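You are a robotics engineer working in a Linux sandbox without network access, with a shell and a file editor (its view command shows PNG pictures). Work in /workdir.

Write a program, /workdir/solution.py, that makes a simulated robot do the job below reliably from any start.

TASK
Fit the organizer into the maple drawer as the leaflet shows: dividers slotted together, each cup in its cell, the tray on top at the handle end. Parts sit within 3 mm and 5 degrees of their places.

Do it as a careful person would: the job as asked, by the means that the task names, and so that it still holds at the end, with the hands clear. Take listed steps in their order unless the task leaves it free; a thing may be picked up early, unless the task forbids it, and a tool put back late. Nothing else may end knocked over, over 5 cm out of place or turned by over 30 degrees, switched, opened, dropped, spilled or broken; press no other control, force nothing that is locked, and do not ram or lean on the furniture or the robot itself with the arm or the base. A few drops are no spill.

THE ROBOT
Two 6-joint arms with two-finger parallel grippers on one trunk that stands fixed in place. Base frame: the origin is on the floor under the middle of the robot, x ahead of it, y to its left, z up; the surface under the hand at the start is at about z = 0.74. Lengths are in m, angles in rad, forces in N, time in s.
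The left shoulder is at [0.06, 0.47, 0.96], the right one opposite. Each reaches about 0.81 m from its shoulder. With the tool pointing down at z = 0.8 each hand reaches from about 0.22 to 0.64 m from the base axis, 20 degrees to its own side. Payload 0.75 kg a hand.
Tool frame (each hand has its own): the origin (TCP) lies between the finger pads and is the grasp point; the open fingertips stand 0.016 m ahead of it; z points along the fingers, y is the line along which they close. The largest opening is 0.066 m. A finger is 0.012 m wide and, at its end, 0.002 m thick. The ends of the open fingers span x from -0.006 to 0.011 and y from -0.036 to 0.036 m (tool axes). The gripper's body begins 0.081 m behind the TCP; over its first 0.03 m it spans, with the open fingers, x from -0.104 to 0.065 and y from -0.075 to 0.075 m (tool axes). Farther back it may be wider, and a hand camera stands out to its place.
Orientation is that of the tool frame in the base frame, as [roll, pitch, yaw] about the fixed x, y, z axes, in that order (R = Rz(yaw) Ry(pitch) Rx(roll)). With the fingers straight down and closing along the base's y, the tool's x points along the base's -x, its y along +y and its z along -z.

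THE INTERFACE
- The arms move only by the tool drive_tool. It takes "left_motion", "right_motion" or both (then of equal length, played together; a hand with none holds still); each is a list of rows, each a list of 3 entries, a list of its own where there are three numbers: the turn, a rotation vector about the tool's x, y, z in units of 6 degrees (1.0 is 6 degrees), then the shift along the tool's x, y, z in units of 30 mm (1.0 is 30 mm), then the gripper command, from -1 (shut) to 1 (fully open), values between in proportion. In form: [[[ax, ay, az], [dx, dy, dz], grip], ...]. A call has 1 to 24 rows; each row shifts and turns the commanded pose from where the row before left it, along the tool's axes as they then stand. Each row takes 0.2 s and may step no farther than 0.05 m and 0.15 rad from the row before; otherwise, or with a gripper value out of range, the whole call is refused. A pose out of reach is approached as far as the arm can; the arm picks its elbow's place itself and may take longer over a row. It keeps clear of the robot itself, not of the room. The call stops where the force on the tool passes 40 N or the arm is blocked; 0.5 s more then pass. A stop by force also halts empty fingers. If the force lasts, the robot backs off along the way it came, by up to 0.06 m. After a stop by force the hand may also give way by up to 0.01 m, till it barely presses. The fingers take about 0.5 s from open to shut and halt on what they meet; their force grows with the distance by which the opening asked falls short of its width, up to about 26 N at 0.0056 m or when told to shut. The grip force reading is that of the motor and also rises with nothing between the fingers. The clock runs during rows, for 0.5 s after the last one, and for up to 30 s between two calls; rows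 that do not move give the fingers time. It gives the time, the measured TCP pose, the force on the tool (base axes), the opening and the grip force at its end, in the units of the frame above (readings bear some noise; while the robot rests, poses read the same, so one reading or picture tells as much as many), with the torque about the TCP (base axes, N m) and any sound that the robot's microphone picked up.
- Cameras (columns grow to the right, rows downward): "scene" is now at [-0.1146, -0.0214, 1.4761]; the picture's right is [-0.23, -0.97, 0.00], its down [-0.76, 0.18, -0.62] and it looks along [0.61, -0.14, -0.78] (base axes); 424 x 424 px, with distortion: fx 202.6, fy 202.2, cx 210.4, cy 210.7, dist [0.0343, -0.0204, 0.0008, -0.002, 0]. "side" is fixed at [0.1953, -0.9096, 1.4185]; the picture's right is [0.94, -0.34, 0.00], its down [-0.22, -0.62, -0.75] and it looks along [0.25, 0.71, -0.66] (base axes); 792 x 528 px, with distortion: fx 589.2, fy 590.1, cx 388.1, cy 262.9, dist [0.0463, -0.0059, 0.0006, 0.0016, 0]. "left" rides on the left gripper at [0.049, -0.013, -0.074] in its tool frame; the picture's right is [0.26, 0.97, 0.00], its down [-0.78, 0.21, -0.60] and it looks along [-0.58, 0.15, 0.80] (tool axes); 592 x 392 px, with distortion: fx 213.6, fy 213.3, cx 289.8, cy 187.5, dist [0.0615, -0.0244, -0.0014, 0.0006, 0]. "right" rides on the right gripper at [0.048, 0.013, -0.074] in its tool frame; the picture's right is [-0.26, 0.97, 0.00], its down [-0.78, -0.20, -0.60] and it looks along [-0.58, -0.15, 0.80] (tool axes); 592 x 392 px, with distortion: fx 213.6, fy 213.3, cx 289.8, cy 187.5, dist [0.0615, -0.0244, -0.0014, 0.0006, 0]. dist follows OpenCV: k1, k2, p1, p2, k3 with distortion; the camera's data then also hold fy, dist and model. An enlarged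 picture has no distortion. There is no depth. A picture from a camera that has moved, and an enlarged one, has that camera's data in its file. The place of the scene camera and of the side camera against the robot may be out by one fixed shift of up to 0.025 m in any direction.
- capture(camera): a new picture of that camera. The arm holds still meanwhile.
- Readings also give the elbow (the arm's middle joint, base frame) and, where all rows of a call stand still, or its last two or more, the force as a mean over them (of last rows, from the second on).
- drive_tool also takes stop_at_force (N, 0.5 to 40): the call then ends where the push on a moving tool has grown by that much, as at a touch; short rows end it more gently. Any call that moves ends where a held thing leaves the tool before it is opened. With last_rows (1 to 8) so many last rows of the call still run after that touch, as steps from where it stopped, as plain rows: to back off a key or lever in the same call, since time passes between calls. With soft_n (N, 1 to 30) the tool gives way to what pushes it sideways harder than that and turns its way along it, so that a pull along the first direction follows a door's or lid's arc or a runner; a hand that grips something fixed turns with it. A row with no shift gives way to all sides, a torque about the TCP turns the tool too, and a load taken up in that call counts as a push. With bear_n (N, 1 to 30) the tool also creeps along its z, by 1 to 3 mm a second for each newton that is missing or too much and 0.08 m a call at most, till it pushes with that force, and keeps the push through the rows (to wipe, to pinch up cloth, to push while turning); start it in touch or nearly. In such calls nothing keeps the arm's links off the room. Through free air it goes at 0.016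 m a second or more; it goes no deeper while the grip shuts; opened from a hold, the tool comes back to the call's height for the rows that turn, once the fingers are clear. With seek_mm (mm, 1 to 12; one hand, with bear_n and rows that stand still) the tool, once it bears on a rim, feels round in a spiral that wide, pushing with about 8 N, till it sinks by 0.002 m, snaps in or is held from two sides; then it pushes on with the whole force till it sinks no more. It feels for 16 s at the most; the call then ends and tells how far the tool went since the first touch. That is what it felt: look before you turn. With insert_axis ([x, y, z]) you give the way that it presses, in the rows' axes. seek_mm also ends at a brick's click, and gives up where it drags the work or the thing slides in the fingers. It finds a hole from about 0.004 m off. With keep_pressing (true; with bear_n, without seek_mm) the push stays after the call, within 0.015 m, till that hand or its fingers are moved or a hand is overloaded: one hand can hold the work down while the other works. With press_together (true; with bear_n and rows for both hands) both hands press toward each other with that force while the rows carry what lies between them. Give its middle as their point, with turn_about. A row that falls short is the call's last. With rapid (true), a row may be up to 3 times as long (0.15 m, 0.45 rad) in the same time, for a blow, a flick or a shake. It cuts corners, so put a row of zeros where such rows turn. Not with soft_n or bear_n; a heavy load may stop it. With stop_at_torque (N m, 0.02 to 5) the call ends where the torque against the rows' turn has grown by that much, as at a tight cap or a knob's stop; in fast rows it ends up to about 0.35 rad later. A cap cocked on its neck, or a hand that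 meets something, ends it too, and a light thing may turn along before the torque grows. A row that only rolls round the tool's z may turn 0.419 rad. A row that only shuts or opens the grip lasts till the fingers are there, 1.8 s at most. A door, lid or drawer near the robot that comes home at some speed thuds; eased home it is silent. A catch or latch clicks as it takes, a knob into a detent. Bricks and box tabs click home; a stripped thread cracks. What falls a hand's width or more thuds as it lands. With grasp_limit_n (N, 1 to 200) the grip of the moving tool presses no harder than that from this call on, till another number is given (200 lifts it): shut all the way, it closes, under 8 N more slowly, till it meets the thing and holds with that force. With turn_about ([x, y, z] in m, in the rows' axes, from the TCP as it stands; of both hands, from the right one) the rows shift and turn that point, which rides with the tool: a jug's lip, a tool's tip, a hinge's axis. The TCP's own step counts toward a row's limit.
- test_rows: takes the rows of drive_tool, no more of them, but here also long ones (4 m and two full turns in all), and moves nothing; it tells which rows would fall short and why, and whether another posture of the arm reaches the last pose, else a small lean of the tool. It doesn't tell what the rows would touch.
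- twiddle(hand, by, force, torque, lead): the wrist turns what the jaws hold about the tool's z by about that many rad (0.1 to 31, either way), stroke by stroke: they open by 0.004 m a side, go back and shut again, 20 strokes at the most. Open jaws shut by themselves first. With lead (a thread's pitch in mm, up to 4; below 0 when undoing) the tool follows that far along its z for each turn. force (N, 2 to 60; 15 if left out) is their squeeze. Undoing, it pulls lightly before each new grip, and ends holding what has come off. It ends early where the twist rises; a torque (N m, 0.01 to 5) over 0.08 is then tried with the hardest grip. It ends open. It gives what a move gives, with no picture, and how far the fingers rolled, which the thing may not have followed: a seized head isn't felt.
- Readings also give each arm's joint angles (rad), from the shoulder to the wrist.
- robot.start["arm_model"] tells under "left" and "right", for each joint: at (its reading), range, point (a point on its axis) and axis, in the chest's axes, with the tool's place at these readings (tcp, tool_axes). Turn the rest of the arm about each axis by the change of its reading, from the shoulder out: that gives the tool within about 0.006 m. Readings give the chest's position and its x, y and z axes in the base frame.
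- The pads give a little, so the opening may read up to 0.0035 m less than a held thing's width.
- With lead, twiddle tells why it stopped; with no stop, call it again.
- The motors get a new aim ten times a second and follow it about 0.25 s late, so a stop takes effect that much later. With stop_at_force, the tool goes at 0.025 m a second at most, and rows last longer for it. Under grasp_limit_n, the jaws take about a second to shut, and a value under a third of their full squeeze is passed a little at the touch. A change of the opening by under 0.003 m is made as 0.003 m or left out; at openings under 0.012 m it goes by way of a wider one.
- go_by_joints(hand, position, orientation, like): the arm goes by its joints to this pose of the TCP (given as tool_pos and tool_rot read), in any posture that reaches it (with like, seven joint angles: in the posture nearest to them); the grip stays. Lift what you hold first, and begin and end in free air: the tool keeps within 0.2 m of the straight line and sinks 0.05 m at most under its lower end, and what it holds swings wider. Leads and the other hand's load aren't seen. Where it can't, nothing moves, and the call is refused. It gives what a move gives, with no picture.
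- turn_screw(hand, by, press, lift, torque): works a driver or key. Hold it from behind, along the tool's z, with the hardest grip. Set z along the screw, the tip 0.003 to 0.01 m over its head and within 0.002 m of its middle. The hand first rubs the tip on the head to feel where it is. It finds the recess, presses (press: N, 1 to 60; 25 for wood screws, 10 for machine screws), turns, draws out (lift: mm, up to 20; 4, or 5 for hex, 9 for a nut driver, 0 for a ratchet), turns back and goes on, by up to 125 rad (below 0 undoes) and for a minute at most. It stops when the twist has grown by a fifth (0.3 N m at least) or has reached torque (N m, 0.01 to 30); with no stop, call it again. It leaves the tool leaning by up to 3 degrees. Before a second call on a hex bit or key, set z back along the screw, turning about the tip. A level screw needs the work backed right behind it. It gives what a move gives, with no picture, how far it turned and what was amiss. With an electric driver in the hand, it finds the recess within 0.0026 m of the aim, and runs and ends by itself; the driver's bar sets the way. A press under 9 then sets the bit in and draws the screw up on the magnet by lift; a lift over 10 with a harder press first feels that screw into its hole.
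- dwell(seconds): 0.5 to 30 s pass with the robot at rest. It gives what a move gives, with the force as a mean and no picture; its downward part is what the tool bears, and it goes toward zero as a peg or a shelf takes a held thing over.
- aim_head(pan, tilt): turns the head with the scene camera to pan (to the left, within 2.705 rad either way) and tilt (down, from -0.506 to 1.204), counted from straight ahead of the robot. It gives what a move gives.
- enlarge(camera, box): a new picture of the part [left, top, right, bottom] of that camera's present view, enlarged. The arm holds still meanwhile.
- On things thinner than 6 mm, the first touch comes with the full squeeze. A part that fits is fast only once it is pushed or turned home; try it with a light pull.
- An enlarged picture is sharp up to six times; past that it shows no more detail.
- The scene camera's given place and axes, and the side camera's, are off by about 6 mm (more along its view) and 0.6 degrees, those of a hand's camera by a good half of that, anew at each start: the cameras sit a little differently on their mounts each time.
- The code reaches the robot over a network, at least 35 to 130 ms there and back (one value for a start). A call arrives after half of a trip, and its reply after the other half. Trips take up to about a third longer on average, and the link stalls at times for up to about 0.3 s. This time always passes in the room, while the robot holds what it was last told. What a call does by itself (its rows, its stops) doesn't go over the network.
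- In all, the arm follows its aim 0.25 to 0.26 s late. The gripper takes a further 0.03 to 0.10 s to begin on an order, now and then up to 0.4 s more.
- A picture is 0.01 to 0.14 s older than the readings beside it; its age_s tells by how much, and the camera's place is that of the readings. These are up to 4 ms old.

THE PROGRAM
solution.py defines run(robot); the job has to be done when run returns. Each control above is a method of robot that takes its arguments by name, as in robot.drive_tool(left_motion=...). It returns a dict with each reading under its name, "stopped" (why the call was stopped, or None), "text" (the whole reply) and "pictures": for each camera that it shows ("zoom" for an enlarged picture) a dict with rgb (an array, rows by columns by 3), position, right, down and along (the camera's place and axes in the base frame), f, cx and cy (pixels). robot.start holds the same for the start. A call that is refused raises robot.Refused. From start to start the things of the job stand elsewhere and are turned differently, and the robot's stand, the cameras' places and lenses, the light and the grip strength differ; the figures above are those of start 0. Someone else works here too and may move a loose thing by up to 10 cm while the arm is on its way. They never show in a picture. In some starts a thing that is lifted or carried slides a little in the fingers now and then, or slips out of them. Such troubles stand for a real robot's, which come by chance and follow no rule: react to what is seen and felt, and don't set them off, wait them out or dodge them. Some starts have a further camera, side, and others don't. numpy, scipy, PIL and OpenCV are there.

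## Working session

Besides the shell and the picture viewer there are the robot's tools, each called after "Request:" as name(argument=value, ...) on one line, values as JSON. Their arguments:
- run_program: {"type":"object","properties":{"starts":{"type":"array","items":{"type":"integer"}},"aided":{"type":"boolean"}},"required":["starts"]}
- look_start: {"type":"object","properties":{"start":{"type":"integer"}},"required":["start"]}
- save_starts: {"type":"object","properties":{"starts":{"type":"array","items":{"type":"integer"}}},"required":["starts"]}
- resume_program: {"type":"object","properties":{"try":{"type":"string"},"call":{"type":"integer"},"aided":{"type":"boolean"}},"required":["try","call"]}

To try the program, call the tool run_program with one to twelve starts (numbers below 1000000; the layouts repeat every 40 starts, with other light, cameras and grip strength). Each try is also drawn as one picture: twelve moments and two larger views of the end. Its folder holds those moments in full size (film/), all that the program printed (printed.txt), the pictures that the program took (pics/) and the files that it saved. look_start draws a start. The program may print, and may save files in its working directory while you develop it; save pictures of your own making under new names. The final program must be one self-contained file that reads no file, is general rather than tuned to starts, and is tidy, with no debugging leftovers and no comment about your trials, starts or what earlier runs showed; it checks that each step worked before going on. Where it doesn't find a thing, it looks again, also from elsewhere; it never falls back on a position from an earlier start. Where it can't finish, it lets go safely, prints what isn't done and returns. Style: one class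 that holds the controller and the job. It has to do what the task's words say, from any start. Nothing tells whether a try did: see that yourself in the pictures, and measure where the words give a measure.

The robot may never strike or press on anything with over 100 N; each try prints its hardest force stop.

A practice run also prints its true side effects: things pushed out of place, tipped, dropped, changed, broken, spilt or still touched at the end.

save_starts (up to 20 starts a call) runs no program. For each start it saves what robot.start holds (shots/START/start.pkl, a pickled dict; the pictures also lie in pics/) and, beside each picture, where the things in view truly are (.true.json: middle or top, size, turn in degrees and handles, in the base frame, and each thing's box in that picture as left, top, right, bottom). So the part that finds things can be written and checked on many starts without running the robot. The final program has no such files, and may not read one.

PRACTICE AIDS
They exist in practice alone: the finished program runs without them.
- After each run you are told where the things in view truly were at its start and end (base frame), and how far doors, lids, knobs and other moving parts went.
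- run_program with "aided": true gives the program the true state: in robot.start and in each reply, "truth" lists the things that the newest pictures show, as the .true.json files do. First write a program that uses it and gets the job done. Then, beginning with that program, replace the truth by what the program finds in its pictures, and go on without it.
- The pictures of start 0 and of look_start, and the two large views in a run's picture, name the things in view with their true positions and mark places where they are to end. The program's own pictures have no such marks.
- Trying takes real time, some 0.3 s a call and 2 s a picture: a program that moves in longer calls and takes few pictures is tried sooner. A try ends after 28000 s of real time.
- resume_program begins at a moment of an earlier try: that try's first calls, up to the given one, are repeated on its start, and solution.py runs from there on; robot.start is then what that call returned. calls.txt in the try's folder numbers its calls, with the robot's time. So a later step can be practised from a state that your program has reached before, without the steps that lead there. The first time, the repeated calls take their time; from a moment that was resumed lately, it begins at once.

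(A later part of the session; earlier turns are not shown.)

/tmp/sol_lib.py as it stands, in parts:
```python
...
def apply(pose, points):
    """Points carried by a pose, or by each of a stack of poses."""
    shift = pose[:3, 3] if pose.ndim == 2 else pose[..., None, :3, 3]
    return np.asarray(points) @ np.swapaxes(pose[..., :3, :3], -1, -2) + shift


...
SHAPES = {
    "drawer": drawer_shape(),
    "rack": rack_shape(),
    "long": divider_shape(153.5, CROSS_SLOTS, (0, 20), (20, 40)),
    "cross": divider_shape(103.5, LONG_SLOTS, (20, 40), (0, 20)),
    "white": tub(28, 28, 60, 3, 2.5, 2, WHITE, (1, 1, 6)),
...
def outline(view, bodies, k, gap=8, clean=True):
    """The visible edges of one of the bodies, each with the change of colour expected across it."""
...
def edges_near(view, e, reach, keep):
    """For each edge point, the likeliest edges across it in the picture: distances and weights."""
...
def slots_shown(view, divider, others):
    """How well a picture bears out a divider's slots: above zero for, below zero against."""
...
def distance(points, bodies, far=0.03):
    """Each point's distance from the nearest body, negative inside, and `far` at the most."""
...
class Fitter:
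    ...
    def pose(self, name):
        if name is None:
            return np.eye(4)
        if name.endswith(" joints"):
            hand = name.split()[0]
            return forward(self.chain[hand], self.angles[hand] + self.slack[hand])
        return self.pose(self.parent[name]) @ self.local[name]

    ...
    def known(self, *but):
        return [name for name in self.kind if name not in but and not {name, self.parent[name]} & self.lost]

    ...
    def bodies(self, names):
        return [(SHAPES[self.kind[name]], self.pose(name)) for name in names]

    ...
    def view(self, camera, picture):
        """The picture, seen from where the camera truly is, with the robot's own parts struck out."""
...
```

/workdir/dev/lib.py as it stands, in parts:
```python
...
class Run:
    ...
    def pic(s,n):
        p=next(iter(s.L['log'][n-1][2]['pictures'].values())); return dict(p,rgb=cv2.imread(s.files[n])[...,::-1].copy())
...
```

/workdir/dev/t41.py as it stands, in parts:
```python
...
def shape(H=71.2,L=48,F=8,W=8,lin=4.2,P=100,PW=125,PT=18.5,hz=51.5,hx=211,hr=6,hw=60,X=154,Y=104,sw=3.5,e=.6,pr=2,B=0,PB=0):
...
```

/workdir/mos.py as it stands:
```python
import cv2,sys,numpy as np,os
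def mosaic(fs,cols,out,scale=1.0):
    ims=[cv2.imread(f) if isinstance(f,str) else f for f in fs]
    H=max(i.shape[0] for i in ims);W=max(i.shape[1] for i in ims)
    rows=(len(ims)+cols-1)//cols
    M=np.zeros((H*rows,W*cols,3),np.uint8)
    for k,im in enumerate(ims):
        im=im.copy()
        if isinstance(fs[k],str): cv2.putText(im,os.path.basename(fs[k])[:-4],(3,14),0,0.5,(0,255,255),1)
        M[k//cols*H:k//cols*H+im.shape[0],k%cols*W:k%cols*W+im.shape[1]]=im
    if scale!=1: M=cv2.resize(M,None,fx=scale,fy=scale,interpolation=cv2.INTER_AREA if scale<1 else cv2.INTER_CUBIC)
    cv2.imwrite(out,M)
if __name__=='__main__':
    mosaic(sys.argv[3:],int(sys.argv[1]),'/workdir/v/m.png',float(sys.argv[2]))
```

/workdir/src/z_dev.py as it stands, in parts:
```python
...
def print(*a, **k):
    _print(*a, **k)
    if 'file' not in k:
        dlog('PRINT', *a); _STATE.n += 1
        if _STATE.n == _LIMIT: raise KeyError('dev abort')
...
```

View /workdir/runs/021_start160/film.png

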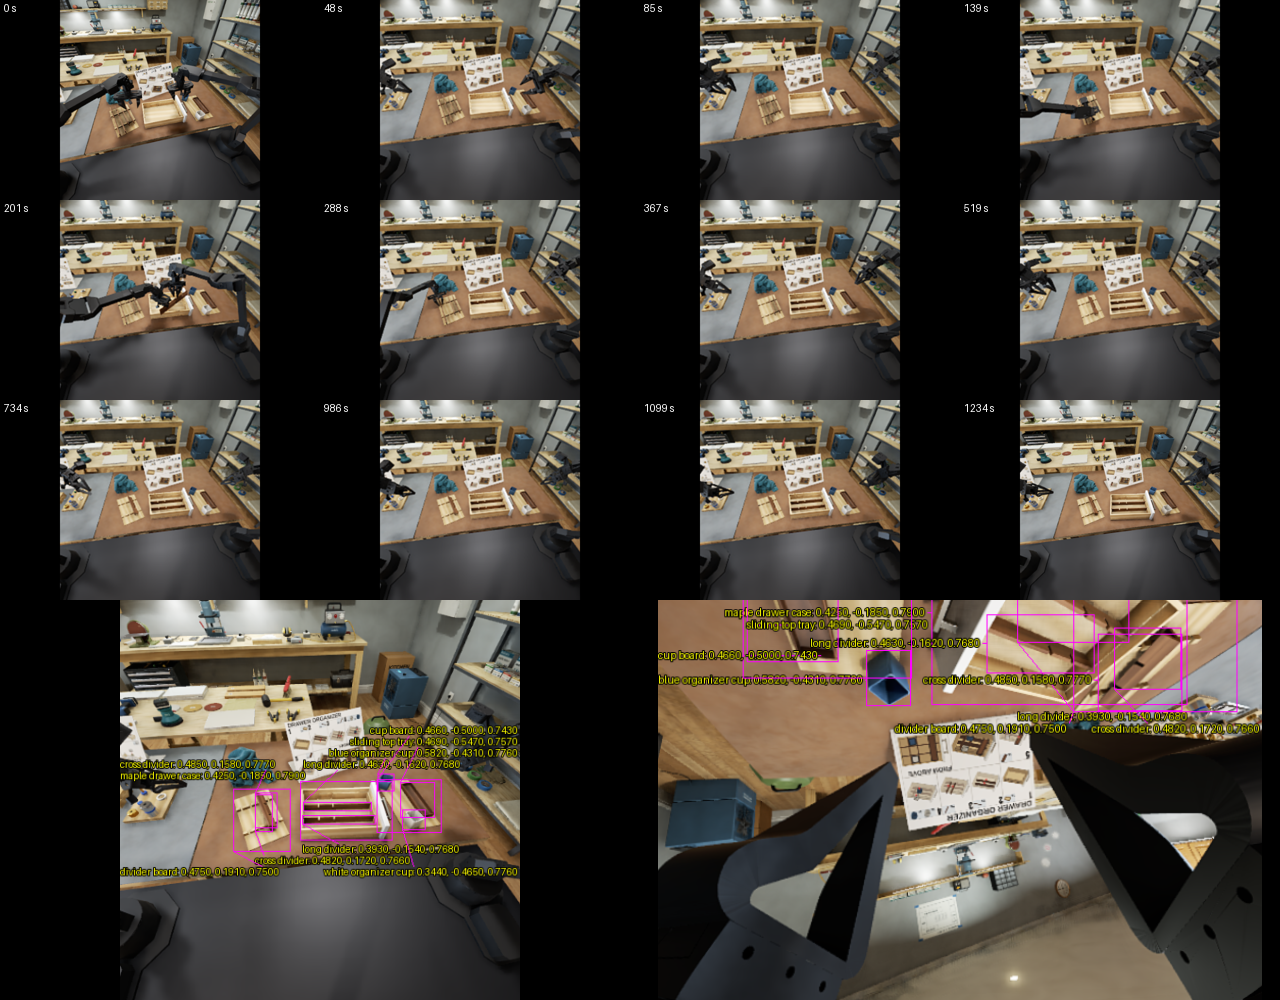

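```bash
cd /workdir; for r in 160 162 165 171; do echo == $r; cut -c1-200 runs/021_start$r/dev.txt | grep -v ' mv \|travel\|jaws' | grep -A14 'DROP' | grep -v 'FORGET\|INSTALL\|PRINT' | head -34; done
```

```text
== 160
[75] DROP first long divider 0.089 -0.013 0.02
[83] LOCATE ['first long divider'] t=160.0
[86]   look 0.6s slr fld:74/95/88 = 0.85 [131] inn [0.47 0.2  0.76]   vs truth [0 1 1] tilt 0
[89]   look 0.5s slr fld:75/93/89 = 0.84 [137, 139] inn [-0.1  0.1 -0.   0.   0.  -0. ]   vs truth [0 1 1] tilt 0
[89] PLAN first long divider 4.7s cost 5.3 left tip [-80.   0.  17.] z [ 0.5   0.   -0.87] w 6 > tip [10.  0. 17.] z [-0.09  0.   -1.  ] w 6 at [ 0.34 -0.18  0.91]
[89] GRASP ['first long divider', 'left'] t=160.0
[94]   look 0.4s slr fld:92/81/90 = 0.86 [97, 99] inn [ 0.   0.1 -0.   0.  -0.  -0. ]   vs truth [0 1 1] tilt 0
[98]   look 0.6s slr fld:65/86/88 = 0.81 [85, 85] inn [ 0.  -0.1 -0.  -0.   0.   0. ]   vs truth [0 1 1] tilt 0
[104]   look 0.4s slr fld:48/80/86 = 0.75 [75, 77] inn [ 0.1  0.  -0.  -0.  -0.  -0. ]   vs truth [0 1 1] tilt 0
[106] PLAN first long divider 0.8s cost 5.4 left tip [-81.  -0.  17.] z [ 0.5   0.   -0.87] w 0 > tip [10.  0. 17.] z [-0.09  0.   -1.  ] w 6 at [ 0.34 -0.18  0.91]
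[106] HAND_OVER ['first long divider'] t=183.6
[110]   look 0.7s slr fld:91/91/84 = 0.88 [123, 124] inn [ 1.9 -0.4 -0.9 -0.9  0.1 -0.4]   vs truth [2 0 0] tilt 24
--
[273] DROP first cross divider 0.087 0.01 0.07
[282] LOCATE ['first cross divider'] t=417.4
[285]   look 0.8s slr fcd:43/27/16 = 0.28 [-18] inn [0.49 0.14 0.74]   vs truth [  7 -19 -14] tilt 43
[289]   look 0.5s slr fcd:85/48/12 = 0.59 [22] inn [0.43 0.02 0.74]   vs truth [ -51 -145  -19] tilt 43
[293]   look 0.4s slr fcd:43/31/0 = 0.35 [3] inn [0.49 0.02 0.74]   vs truth [   8 -140  -14] tilt 43
[298]   look 0.4s slr fcd:33/2/5 = 0.13 [-38] inn [0.67 0.01 0.74]   vs truth [ 180 -145  -14] tilt 43
[303]   look 0.8s slr fcd:22/36/16 = 0.24 [-40, -8] inn [0.33 0.15 0.74]   vs truth [-154  -18   -3] tilt 4
[308]   look 4.8s slr fcd:91/84/0 = 0.86 [37, -39, -2, -30, 31, -34, 3, -13, 10, 16] inn [ 0.47 -0.01  0.71]   vs truth [ -10 -153  -46] tilt 43
[312]   look 2.3s slr fcd:65/25/0 = 0.38 [-5, -11, -5, -5] inn [0.51 0.02 0.75]   vs truth [  31 -143  -48] tilt 43
[317]   look 2.0s slr fcd:32/23/22 = 0.25 [-6, -39, -29, -52, -12, -45] inn [0.33 0.15 0.74]   vs truth [-162  -29   -7] tilt 4
[322]   look 1.5s slr fcd:28/20/24 = 0.24 [-20, -54, -44, -59] inn [ 0.34 -0.03  0.74]   vs truth [-163 -192  -18] tilt 43
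[325] LOCATE ['first cross divider'] t=470.6
== 162
[75] DROP first long divider 0.052 0.015 -0.04
[84] LOCATE ['first long divider'] t=170.5
[87]   look 0.4s slr fld:9/37/22 = 0.22 [-28] inn [0.52 0.32 0.78]   vs truth [ 0 26  0] tilt 90
[92]   look 1.1s slr fld:16/10/20 = 0.15 [-45, -42, -40] inn [0.36 0.21 0.74]   vs truth [-161  -78    0] tilt 90
[96]   look 0.7s slr fld:0/5/15 = 0.06 [-65] inn [0.35 0.47 0.78]   vs truth [-177  123   -3] tilt 0
[100]   look 1.0s slr fld:11/20/22 = 0.18 [-57, -38, -40] inn [0.37 0.34 0.74]   vs truth [-157   -3   -3] tilt 0
[105]   look 0.4s slr fld:7/4/8 = 0.06 [-46] inn [0.7  0.44 0.74]   vs truth [168  92  -3] tilt 0
[110]   look 4.7s slr fld:36/20/100 = 0.34 [-23, -17, -12, -18, -19, -18, -16, -41, -2, -2] inn [0.52 0.18 0.8 ]   vs truth [  -5 -123   26] tilt 90
[114]   look 3.4s slr fld:39/13/11 = 0.21 [-35, -58, -27, -55, -26, -43, -22, -43, -48, -69] inn [0.41 0.14 0.77]   vs truth [ -95 -147   -4] tilt 90
[119]   look 3.4s slr fld:12/38/36 = 0.27 [-29, -29, -13, -25, -21, -17, -23, -20, -31, -18] inn [0.64 0.17 0.74]   vs truth [ 110 -136   -4] tilt 90
[124]   look 2.9s slr fld:28/19/10 = 0.19 [-40, -37, -34, -38, -23, -38, -51, -35, -42, -39] inn [0.35 0.36 0.77]   vs truth [-161   16   -7] tilt 0
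[127] LOCATE ['first long divider'] t=236.9
== 165
[75] DROP first long divider 0.045 -0.011 0.06
[83] LOCATE ['first long divider'] t=159.9
[86]   look 0.8s slr fld:45/38/70 = 0.44 [5] inn [0.42 0.36 0.73]   vs truth [ -1   8 -31] tilt 0
[91]   look 1.0s slr fld:42/18/15 = 0.24 [-16, -20, -32] inn [0.59 0.18 0.74]   vs truth [ 169 -174  -17] tilt 0
[95]   look 0.7s slr fld:19/6/15 = 0.13 [-30, -35] inn [0.52 0.2  0.74]   vs truth [  91 -156  -17] tilt 0
[100]   look 2.0s slr fld:16/10/20 = 0.15 [-42, -45, -50, -50, -56] inn [0.26 0.39 0.74]   vs truth [-166  -13   -3] tilt 0
[105]   look 1.6s slr fld:38/48/18 = 0.34 [-32, 3, -28, -16, -28] inn [0.56 0.38 0.74]   vs truth [131  22 -18] tilt 0
[109]   look 5.4s slr fld:82/69/78 = 0.76 [-1, 23, 79, 79, 49, 41, -2, -14, 84, 81] inn [0.42 0.35 0.76]   vs truth [-3  0 -1] tilt 0
[112]   look 0.6s slr fld:88/74/89 = 0.83 [111, 110] inn [-1.7 -0.9  2.1 -0.   0.1  0.1]   vs truth [-5 -1  1] tilt 0
[112] PLAN first long divider 0.3s cost 1.1 left tip [30.  0. 17.] z [-0.42  0.   -0.91] w 6 z 0.008
[112] GRASP ['first long divider', 'left'] t=198.3
[118]   look 0.7s slr fld:82/59/92 = 0.77 [83, 89] inn [ 1.1 -0.1 -0.3 -0.   0.  -0.1]   vs truth [-4 -1  0] tilt 0
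--
[275] DROP first cross divider 0.083 -0.015 0.02
[284] LOCATE ['first cross divider'] t=457.3
[287]   look 0.7s slr fcd:93/69/95 = 0.85 [102] inn [0.43 0.26 0.76]   vs truth [-3  0  0] tilt 0
[290]   look 0.5s slr fcd:92/65/93 = 0.82 [94, 99] inn [ 0.1  0.  -0.1  0.   0.  -0. ]   vs truth [-3  0  0] tilt 0
[290] PLAN first cross divider 0.6s cost 0.1 left tip [-10.   0.  17.] z [ 0.  0. -1.] w 6 z 0.008
[290] GRASP ['first cross divider', 'left'] t=457.3
[296]   look 0.5s slr fcd:74/54/95 = 0.73 [69, 71] inn [ 0.  -0.2  0.   0.  -0.1 -0.1]   vs truth [-3 -1  0] tilt 0
[300]   look 0.5s slr fcd:81/57/89 = 0.75 [73, 75] inn [-0.1 -0.1  0.   0.  -0.  -0. ]   vs truth [-3 -1  0] tilt 0
[304]   look 0.5s slr fcd:71/58/90 = 0.72 [68, 71] inn [ 0.3  0.1 -0.1  0.   0.   0. ]   vs truth [-3 -1  0] tilt 0
[306] PLAN first cross divider 0.0s cost 0.0 left tip [-9.  0. 17.] z [ 0. -0. -1.] w 0 z 0.008
[306] PUT ['first cross divider'] t=478.2
[310]   look 2.0s slr fcd:43/66/68 D:92/82/80 = 0.60 [404, 410] inn [ 1.2  0.2 -0.8  0.1 -0.4 -0.1]  rel [  0.6  -0.3 115.8   0.5  -0.2   0.4] sd [0.3 0.3 0.3 0.3 0.2 0.2]  vs truth [-3  0  0] tilt 0
== 171
[81] DROP first long divider 0.042 0.012 -0.07
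[90] LOCATE ['first long divider'] t=181.9
[93]   look 0.7s slr fld:88/71/74 = 0.77 [111] inn [0.52 0.27 0.76]   vs truth [-1  2  0] tilt 0
[96]   look 0.5s slr fld:84/70/85 = 0.79 [106, 105] inn [-0.2 -0.2 -0.1 -0.   0.  -0. ]   vs truth [-1  2  0] tilt 0
[96] PLAN first long divider 3.8s cost 4.8 left tip [-50.   0.  17.] z [ 0.26  0.   -0.97] w 6 > tip [30.  0. 17.] z [-0.42  0.   -0.91] w 6 at [ 0.34 -0.01  0.91]
[96] GRASP ['first long divider', 'left'] t=181.9
[102]   look 0.6s slr fld:81/66/95 = 0.80 [73, 70] inn [ 0.2  0.   0.  -0.1 -0.   0. ]   vs truth [-1  2  0] tilt 0
[106]   look 0.5s slr fld:82/61/83 = 0.75 [74, 72] inn [0.  0.  0.1 0.  0.1 0. ]   vs truth [-1  2  0] tilt 0
[111]   look 0.5s slr fld:81/65/79 = 0.74 [72, 70] inn [-0.1 -0.1  0.1 -0.  -0.  -0. ]   vs truth [-1  2  0] tilt 0
[113] PLAN first long divider 0.3s cost 6.2 left tip [-50.  -0.  16.] z [ 0.25  0.   -0.97] w 0 > tip [30.  0. 17.] z [-0.42  0.   -0.91] w 6 at [0.34 0.08 0.91]
[113] HAND_OVER ['first long divider'] t=208.0
[119]   look 0.6s slr fld:90/81/51 = 0.73 [78, 76] inn [ 0.7 -0.1 -0.4  0.1  0.3 -0.1]   vs truth [0 1 1] tilt 12
--
[302] DROP first cross divider 0.064 0.007 -0.08
[311] LOCATE ['first cross divider'] t=500.3
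[314]   look 1.0s slr fcd:84/93/97 = 0.90 [111] inn [0.52 0.19 0.76]   vs truth [-2  2  1] tilt 0
[317]   look 0.5s slr fcd:84/92/98 = 0.90 [113, 113] inn [ 0.1 -0.   0.  -0.  -0.   0. ]   vs truth [-2  2  1] tilt 0
[317] PLAN first cross divider 3.3s cost 4.9 left tip [-90.   0.  17.] z [ 0.  0. -1.] w 6 > tip [50.  0. 17.] z [-0.34  0.   -0.94] w 6 at [0.33 0.13 0.9 ]
[317] GRASP ['first cross divider', 'left'] t=500.3
[323]   look 0.5s slr fcd:65/75/98 = 0.79 [68, 66] inn [ 0.1 -0.2 -0.  -0.   0.  -0.1]   vs truth [-2  2  1] tilt 0
[327]   look 0.5s slr fcd:67/78/95 = 0.81 [70, 70] inn [0.1 0.1 0.  0.  0.  0.1]   vs truth [-2  2  1] tilt 0
[331]   look 0.5s slr fcd:71/76/95 = 0.80 [76, 75] inn [-0.2 -0.1 -0.  -0.   0.   0.1]   vs truth [-2  2  1] tilt 0
[333] PLAN first cross divider 0.2s cost 6.0 left tip [-89.  -0.  17.] z [ 0. -0. -1.] w 0 > tip [50.  0. 17.] z [-0.34  0.   -0.94] w 6 at [0.33 0.13 0.9 ]
[333] HAND_OVER ['first cross divider'] t=524.0
[339]   look 0.4s slr fcd:79/85/94 = 0.85 [102, 103] inn [ 0.6  0.3 -1.3  0.5 -0.1 -0.1]   vs truth [0 1 0] tilt 18
```

```bash
cd /workdir; python - <<'EOF'
import cv2,numpy as np
a=cv2.imread('runs/021_start160/fit285.jpg'); b=cv2.imread('runs/021_start162/fit087.jpg')
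W=max(a.shape[1],b.shape[1])
im=np.vstack([cv2.copyMakeBorder(i,0,0,0,W-i.shape[1],0) for i in (a,b)])
print(im.shape); cv2.imwrite('/tmp/v.png',cv2.resize(im,None,fx=1700/W,fy=1700/W,interpolation=cv2.INTER_AREA))
EOF
cat dev/lib.py; cat dev/t40.py
```

```text
(1272, 2412, 3)
import sys,json,glob,pickle,time,os
sys.path.insert(0,'/workdir')
from mos import mosaic
open('/tmp/sol_lib.py','w').write(''.join(open(_f).read() for _f in sorted(glob.glob('/workdir/src/[a-y]_*.py'))))
exec(compile(open('/tmp/sol_lib.py').read(),'/tmp/sol_lib.py','exec'))
ESTIMATE = ('parent', 'local', 'slack', 'covariance')
np.set_printoptions(suppress=True,linewidth=200,precision=3)
def load(fn):
    p=json.load(open(fn[:-4]+'.json')); p['rgb']=cv2.imread(fn)[...,::-1].copy(); return p
KIND={'maple drawer case':'drawer','long divider':'long','cross divider':'cross','blue organizer cup':'blue','white organizer cup':'white','sliding top tray':'tray','divider board':'rack'}
def tposes(things):
    out=[]
    for t in things:
        k=KIND.get(t['name'])
        if not k: continue
        y=np.radians(t['yaw']+(90 if k=='rack' else 0)); T=flat(*t['centre'][:2],t['centre'][2]-t['size'][2]/2,y)
        if k=='drawer': T=T@frame([.0275,0,0])
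        out.append((k,T))
    return out
def truth(s):
    T={}
    for f in glob.glob(f'/workdir/shots/{s%40}/pics/*.true.json'):
        for t in json.load(open(f))['things']: T[(t['name'],tuple(t['centre']))]=t
    o=tposes([T[k] for k in sorted(T)])
    if not any(k=='rack' for k,_ in o):
        d=[T for k,T in o if k in('long','cross')]; R=d[0].copy(); R[:3,3]=np.mean([T[:3,3] for T in d],0); R[2,3]=.74; o.append(('rack',R))
    return o
def draw(v,r,scale=2):
    im=cv2.resize(v.rgb[...,::-1],None,fx=scale,fy=scale,interpolation=cv2.INTER_CUBIC)
    m=cv2.resize(v.free.astype(np.uint8),None,fx=scale,fy=scale,interpolation=cv2.INTER_NEAREST)
    cs,_=cv2.findContours(m,cv2.RETR_LIST,cv2.CHAIN_APPROX_SIMPLE); cv2.drawContours(im,cs,-1,(255,128,0),1)
    if r is not None:
      for u,n,g in zip(r.edges.pixel,r.edges.normal,r.good):
        t=n[::-1]*[1,-1]; a=(u+.5-2*t)*scale-.5;b=(u+.5+2*t)*scale-.5
        cv2.line(im,tuple((a*16).astype(int).tolist()),tuple((b*16).astype(int).tolist()),(0,255,0) if g else (0,0,255),1,cv2.LINE_AA,4)
    return im
def staged(s):
    """A Fitter with the true layout of a start, arms at rest."""
    st=pickle.load(open(f'/workdir/shots/{s}/start.pkl','rb')); f=Fitter(Record(start=st)); t=dict(truth(s))
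    for h in HANDS: f.angles[h]=inverse(f.chain[h], pointing(WATCH_FROM[h], (0.5, -0.08, TABLE_Z)))
    for n in ('drawer','rack','white cup','blue cup','tray'): f.set(n,None,t[f.kind[n]],spread(1,1))
    f.lost=set(); behind=f.corners('drawer')
    f.keep_out[2:] = [block((behind[:, 0].max() + 0.07, 2), behind[:, 1].mean() + np.array([-0.3, 0.3]), (0, 1.02))]
    return f
def gdesc(g):
    T=g.pose; p=apply(T,FINGERTIP)*1e3
    return f'({p[0]:.0f},{p[1]:.0f} l{np.degrees(np.arcsin(T[0,2]+T[1,2])):.0f} w{g.width*1e3:.0f})'
class Run:
    def __init__(s,d):
        s.d=d='/workdir/runs/'+d; s.L=L=pickle.load(open(d+'/log.pkl','rb')); st=L['start']
        for c,p in st['pictures'].items(): p['rgb']=cv2.imread(f'{d}/pics/000_{c}.png')
        s.f=Fitter(Record(start=st)); s.snaps=L['snaps']
        fs=sorted((f for f in glob.glob(d+'/pics/*.png') if not os.path.basename(f).startswith('000')),key=lambda f:int(os.path.basename(f).split('_')[0]))
        s.files=dict(zip([i+1 for i,l in enumerate(L['log']) if l[2].get('pictures')],fs))
    def pic(s,n):
        p=next(iter(s.L['log'][n-1][2]['pictures'].values())); return dict(p,rgb=cv2.imread(s.files[n])[...,::-1].copy())
    def at(s,call,which='pre'):
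        sn=[x for x in s.snaps if x['call']==call and 'names' in x][0]; vars(s.f).update(deepcopy(sn[which]))
        return s.f,{c:s.pic(p['call']) for c,p in sn['pictures'].items()},sn['names']
# replay logged looks with the present estimator: t40.py run [calls...]
from lib import *
def replay(R,sn,show=False):
    f=R.f; vars(f).update(deepcopy(sn['pre'])); pics={c:R.pic(p['call']) for c,p in sn['pictures'].items()}; names=sn['names']
    f.close_ups=lambda p: pics; f.attend=lambda *a: None; log=[]
    def m(v,n,r,f=f):
        x=Fitter.measure(f,v,n,r); log.append((x,v,deepcopy(f.local))); return x
    f.measure=m; err=''
    for h in HANDS: f.loosen(h,spread(1,.2))
    f.loosen('drawer',spread(.6,.05))
    n=names[0]; t0=time.time()
    try:
        if n in f.lost or len(pics)==1: return None
        if f.parent[n] in HANDS: f.watch(*names)
        elif len(names)==2 and names[1]=='drawer': f.inspect(n)
        else: f.confirm(names[-1])
    except RuntimeError as e: err=str(e)
    dt=time.time()-t0
    best=[l for l in log if hasattr(l[0],'estimate')][-1]
    def rel(): return inv(f.pose('drawer'))@f.pose(n) if len(names)==2 and names[1]=='drawer' else f.pose(n)
    new=rel(); D1=f.pose('drawer'); h1={h:f.pose(h) for h in HANDS}; cur=f.estimate()
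    vars(f).update(deepcopy(sn['post'])); old=rel(); D0=f.pose('drawer')
    d=offset(np.eye(4),inv(old)@new)/spread(1,1); dd=offset(D0,D1)/spread(1,1); dh=[np.linalg.norm(offset(f.pose(h),h1[h])[:3])*1e3 for h in HANDS]
    f.restore(cur)
    if show:
        ims=[]
        for k,(c,v) in enumerate(best[1].items()):
            sel=best[0].edges.pair//len(names)==k; ims.append(draw(v,Record(edges=pick(best[0].edges,sel),good=best[0].good[sel]),1.5 if v.rgb.shape[1]<700 else 1))
        H=max(i.shape[0] for i in ims); cv2.imwrite(f'/workdir/v/r{sn["call"]}.jpg',np.hstack([cv2.copyMakeBorder(i,0,H-i.shape[0],0,0,0) for i in ims]))
    return Record(d=d,dd=dd,dh=dh,dt=dt,err=err,best=best[0],merits=[round(l[0].merit) for l in log],rel=offset(np.eye(4),inv(f.nearest_place(n))@f.pose(n))/spread(1,1) if n in PLAN else None)
def line(sn,r):
    s=lambda x:' '.join(f'{v:.1f}' for v in x)
    return f"{sn['call']} {''.join(w[0] for w in sn['names'][0].split())}+{len(sn['names'])-1} {r.dt:.1f}s {r.merits} sh {' '.join('/'.join(f'{100*x:.0f}' for x in row) for row in r.best.share.T[:2])} d[{s(r.d)}] D[{s(r.dd[[0,1,5]])}] h[{s(r.dh)}] {r.err}"+(f' rel[{s(r.rel)}]' if r.rel is not None and abs(r.rel[:2]).max()<30 else '')
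if __name__=='__main__':
    R=Run(sys.argv[1]); want=list(map(int,sys.argv[2:])); seen=set(); T=0; N=0
    for sn in R.snaps:
        if 'names' not in sn or (want and sn['call'] not in want) or (sn['call'],sn['names'][0]) in seen: continue
        seen.add((sn['call'],sn['names'][0]))
        r=replay(R,sn,bool(want))
        if r is None: continue
        T+=r.dt; N+=1
        if want or r.err or np.abs(r.d).max()>1.2 or np.abs(r.dd).max()>1.2 or max(r.dh)>1.5: print(line(sn,r),flush=True)
    print('looks',N,'time',round(T))
```

View /tmp/v.png

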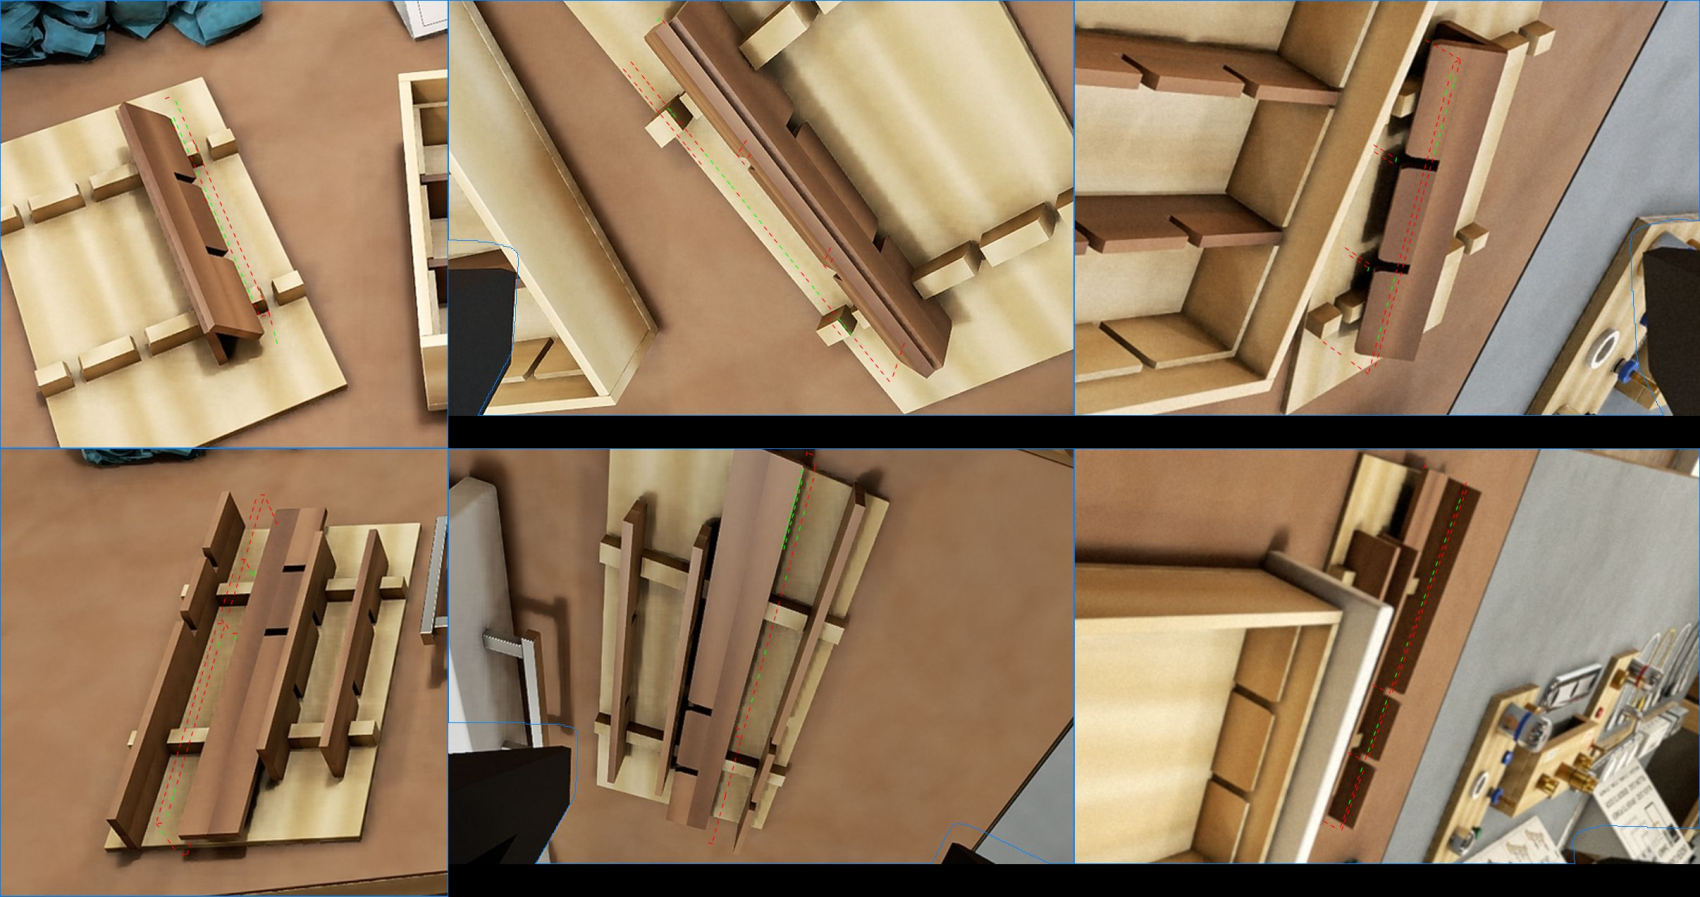

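```bash
cd /workdir; cat dev/ed.py; cat > dev/t46.py <<'EOF'
# slot votes and overlap for every logged search look of a lost divider
from lib import *
for run in sys.argv[1:]:
    R=Run(run); f=R.f
    for sn in R.snaps:
        if 'names' not in sn or sn['names'][0] not in sn['pre']['lost'] or 'divider' not in sn['names'][0]: continue
        n=sn['names'][0]; vars(f).update(deepcopy(sn['post']))
        pics={c:R.pic(p['call']) for c,p in sn['pictures'].items()}
        views={c:f.view(c,p) for c,p in pics.items()}
        sh=SHAPES[f.kind[n]]; B=f.bodies(f.known(n))
        share=[]
        for v in views.values():
            try:
                e=outline(v,[(sh,f.pose(n)),*B],0); w=edges_near(v,e,2,1)[1][:,0]; share.append((w>.2).mean())
            except Exception: pass
        if np.mean(share)<.5: continue
        votes=[slots_shown(v,(sh,f.pose(n)),B) for v in views.values()]
        room=distance(apply(f.pose(n),sh.points),f.keep_out[:1]+B).min()*1e3
        print(run[-3:],sn['call'],np.round(f.pose(n)[:3,3],2),'share',np.round(np.mean(share),2),'votes',np.round(votes,1),round(sum(votes),1),'room',round(room,1),flush=True)
EOF
cd dev; python t46.py 021_start160 021_start162 021_start165 021_start171 020_start121 020_start123 2>&1 | tail -70
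```

```text
def sub(fn,a,b,n=1):
    s=open(fn).read(); assert s.count(a)==n,(fn,a,s.count(a)); open(fn,'w').write(s.replace(a,b))
def between(fn,a,b,new):
    s=open(fn).read(); i=s.index(a); j=s.index(b,i); open(fn,'w').write(s[:i]+new+s[j:])
A,B,W,C,D,J,Z=['/workdir/src/'+x for x in ('a_geom.py','b_vision.py','b_wsearch.py','c_arm.py','d_robot.py','e_job.py','z_dev.py')]
160 308 [ 0.48 -0.01  0.71] share 0.86 votes [ 0. -0.  0.] -0.0 room -25.8
160 329 [0.49 0.15 0.73] share 0.64 votes [0.4 0.  0. ] 0.4 room -12.5
160 348 [0.45 0.01 0.74] share 0.55 votes [ 0.4 -1.7  0. ] -1.2 room -1.1
160 351 [0.45 0.03 0.75] share 0.62 votes [-1.9  1.4  0. ] -0.5 room -26.8
160 361 [0.47 0.19 0.77] share 0.53 votes [-1.2 -1.   0. ] -2.3 room -0.6
160 371 [0.49 0.14 0.73] share 0.52 votes [ 0.   0.  -0.5] -0.5 room -10.6
160 376 [ 0.34 -0.1   0.74] share 0.63 votes [-1.   1.1  1.6] 1.6 room -3.8
160 393 [ 0.34 -0.12  0.77] share 0.78 votes [-0.9 -0.7  1.1] -0.6 room -7.4
160 439 [ 0.35 -0.11  0.71] share 0.71 votes [0. 0. 0.] 0.0 room -29.7
160 444 [ 0.71 -0.1   0.72] share 0.8 votes [3.7 2.2 0.1] 5.9 room -19.5
160 449 [ 0.45 -0.01  0.71] share 0.91 votes [ 0.  -0.4  0. ] -0.4 room -26.6
160 460 [0.49 0.15 0.73] share 0.62 votes [-0.5  0.  -0.2] -0.7 room -11.4
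160 482 [0.46 0.02 0.74] share 0.84 votes [-1.5  2.9  0. ] 1.4 room -33.5
160 487 [ 0.34 -0.14  0.74] share 0.77 votes [-1.   1.5  2. ] 2.5 room -3.6
160 492 [0.49 0.14 0.76] share 0.93 votes [2.2 1.7 5.4] 9.3 room -1.2
160 501 [0.49 0.15 0.72] share 0.64 votes [0. 0. 0.] 0.0 room -13.5
160 525 [ 0.7  -0.11  0.74] share 0.79 votes [2.9 2.1 0.5] 5.4 room 3.0
160 530 [ 0.34 -0.09  0.74] share 0.67 votes [-1.3  0.   0. ] -1.3 room -5.8
160 535 [ 0.47 -0.01  0.71] share 0.86 votes [ 0.  -0.4  0. ] -0.4 room -25.6
160 579 [ 0.7  -0.11  0.74] share 0.8 votes [3.5 1.9 0.2] 5.6 room 2.1
160 589 [0.46 0.02 0.75] share 0.86 votes [-1.5 -1.   0. ] -2.5 room -23.3
160 600 [ 0.69 -0.15  0.75] share 0.68 votes [-1.1  1.9 -1.3] -0.5 room 5.5
160 625 [ 0.68 -0.11  0.76] share 0.72 votes [ 0.2  1.7 -1.1] 0.8 room 20.3
160 635 [0.45 0.02 0.75] share 0.63 votes [-1.1 -2.   0. ] -3.1 room -32.6
160 640 [ 0.35 -0.21  0.72] share 0.64 votes [-0.8  0.   0. ] -0.8 room -24.1
160 651 [ 0.69 -0.11  0.75] share 0.56 votes [-1.1  1.9 -1.8] -1.0 room 13.3
160 676 [ 0.68 -0.1   0.76] share 0.78 votes [ 5.   0.1 -1.8] 3.3 room -11.5
160 681 [ 0.33 -0.08  0.78] share 0.74 votes [-1.9  7.2  8.1] 13.4 room -5.7
160 686 [ 0.46 -0.    0.71] share 0.88 votes [ 0.  -0.2  0. ] -0.2 room -26.7
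160 691 [ 0.36 -0.23  0.72] share 0.65 votes [0. 0. 0.] 0.0 room -24.6
160 697 [ 0.68 -0.11  0.75] share 0.52 votes [-0.9  0.  -1.5] -2.4 room 8.9
160 702 [0.75 0.43 0.74] share 0.52 votes [ 0.6  5.5 -1.7] 4.4 room -6.2
160 722 [ 0.73 -0.21  0.74] share 0.78 votes [ 3.5  0.9 -1. ] 3.4 room -0.8
160 727 [ 0.68 -0.11  0.76] share 0.82 votes [ 3.7  0.4 -1.5] 2.6 room -7.4
162 141 [0.68 0.6  0.71] share 0.66 votes [ 3.4  1.1 -1.7] 2.8 room -40.2
162 151 [0.53 0.31 0.76] share 0.6 votes [2.8 3.  0. ] 5.8 room -2.4
162 161 [0.57 0.71 0.59] share 0.94 votes [3.6 4.  0. ] 7.5 room -169.6
162 192 [0.43 0.07 0.77] share 0.6 votes [-0.2  4.7  1.6] 6.1 room -3.0
162 214 [0.52 0.32 0.79] share 0.57 votes [-1.3  1.8 -0.5] -0.0 room -5.9
162 280 [0.52 0.62 0.68] share 0.88 votes [ 0.5  3.2 -0.9] 2.8 room -56.7
162 285 [0.84 0.7  0.59] share 0.63 votes [ 0.   5.5 -0.7] 4.7 room -172.7
162 289 [1.05 0.7  0.59] share 0.67 votes [ 6.2  5.4 -1.5] 10.1 room -159.1
162 294 [0.53 0.31 0.76] share 0.61 votes [3.  3.3 0. ] 6.3 room -2.9
162 312 [ 0.43 -0.04  0.78] share 0.55 votes [-0.7  1.3  1.8] 2.4 room -14.3
162 322 [ 0.42 -0.02  0.77] share 0.68 votes [-0.7  1.3  1.2] 1.7 room -3.0
162 337 [0.33 0.43 0.75] share 0.56 votes [-1.  -0.3  0.7] -0.6 room -28.7
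162 364 [ 0.43 -0.06  0.77] share 0.66 votes [-0.6  1.1  1.6] 2.0 room -14.7
162 367 [ 0.45 -0.05  0.72] share 0.79 votes [-1.7  0.2  0.9] -0.6 room -21.1
162 377 [0.34 0.09 0.74] share 0.53 votes [-2.2 -1.   0.1] -3.1 room -0.6
162 382 [ 0.42 -0.06  0.78] share 0.8 votes [-0.5  5.3  1.9] 6.7 room 0.8
162 391 [ 0.43 -0.06  0.75] share 0.54 votes [-1.6 -0.4 -1.4] -3.4 room 7.7
162 414 [ 0.45 -0.04  0.72] share 0.84 votes [-1.2  2.1 -0.2] 0.7 room -26.3
162 473 [ 0.44 -0.06  0.74] share 0.72 votes [-1.   3.3  0.1] 2.5 room -1.2
162 493 [ 0.44 -0.02  0.74] share 0.76 votes [-1.8  5.2  0.2] 3.5 room -4.9
162 496 [ 0.42 -0.06  0.77] share 0.71 votes [-0.5  1.4  0.6] 1.5 room -4.5
162 499 [ 0.42 -0.02  0.78] share 0.76 votes [-0.5  5.6  1.6] 6.7 room -6.5
162 516 [ 0.44 -0.06  0.74] share 0.67 votes [-1.2 -1.  -1.3] -3.5 room -6.7
162 541 [ 0.42 -0.06  0.77] share 0.71 votes [-0.2  0.7  1. ] 1.4 room -12.1
162 544 [ 0.44 -0.06  0.74] share 0.8 votes [-1.5  4.7  0.4] 3.6 room -1.7
162 567 [ 0.43 -0.08  0.73] share 0.54 votes [-1.1  0.7  0.5] 0.1 room -6.6
162 572 [ 0.67 -0.77  0.74] share 0.76 votes [-1.3 -1.1 -2.8] -5.2 room 0.8
162 576 [ 0.79 -0.76  0.74] share 0.66 votes [-1.1 -1.5 -1.8] -4.4 room 2.2
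162 591 [ 0.45 -0.05  0.72] share 0.75 votes [-0.7  0.3  0.7] 0.2 room -21.0
162 596 [ 0.66 -0.75  0.77] share 0.71 votes [-0.6 -2.2  3.9] 1.1 room 29.4
165 109 [0.42 0.35 0.76] share 0.78 votes [ 2.7  1.5 -0.3] 4.0 room -1.9
165 287 [0.43 0.26 0.76] share 0.85 votes [ 1.   2.  -0.2] 2.8 room 0.5
171 93 [0.52 0.27 0.76] share 0.86 votes [2.1 2.6 0.5] 5.2 room 0.3
171 314 [0.52 0.19 0.76] share 0.91 votes [1.  2.3 1.5] 4.8 room 0.6
121 97 [0.44 0.17 0.75] share 0.91 votes [ 2.5  2.3 -0.1] 4.7 room 0.5
123 170 [0.51 0.29 0.75] share 0.88 votes [2.4 1.2 4.3] 7.9 room -1.2
```

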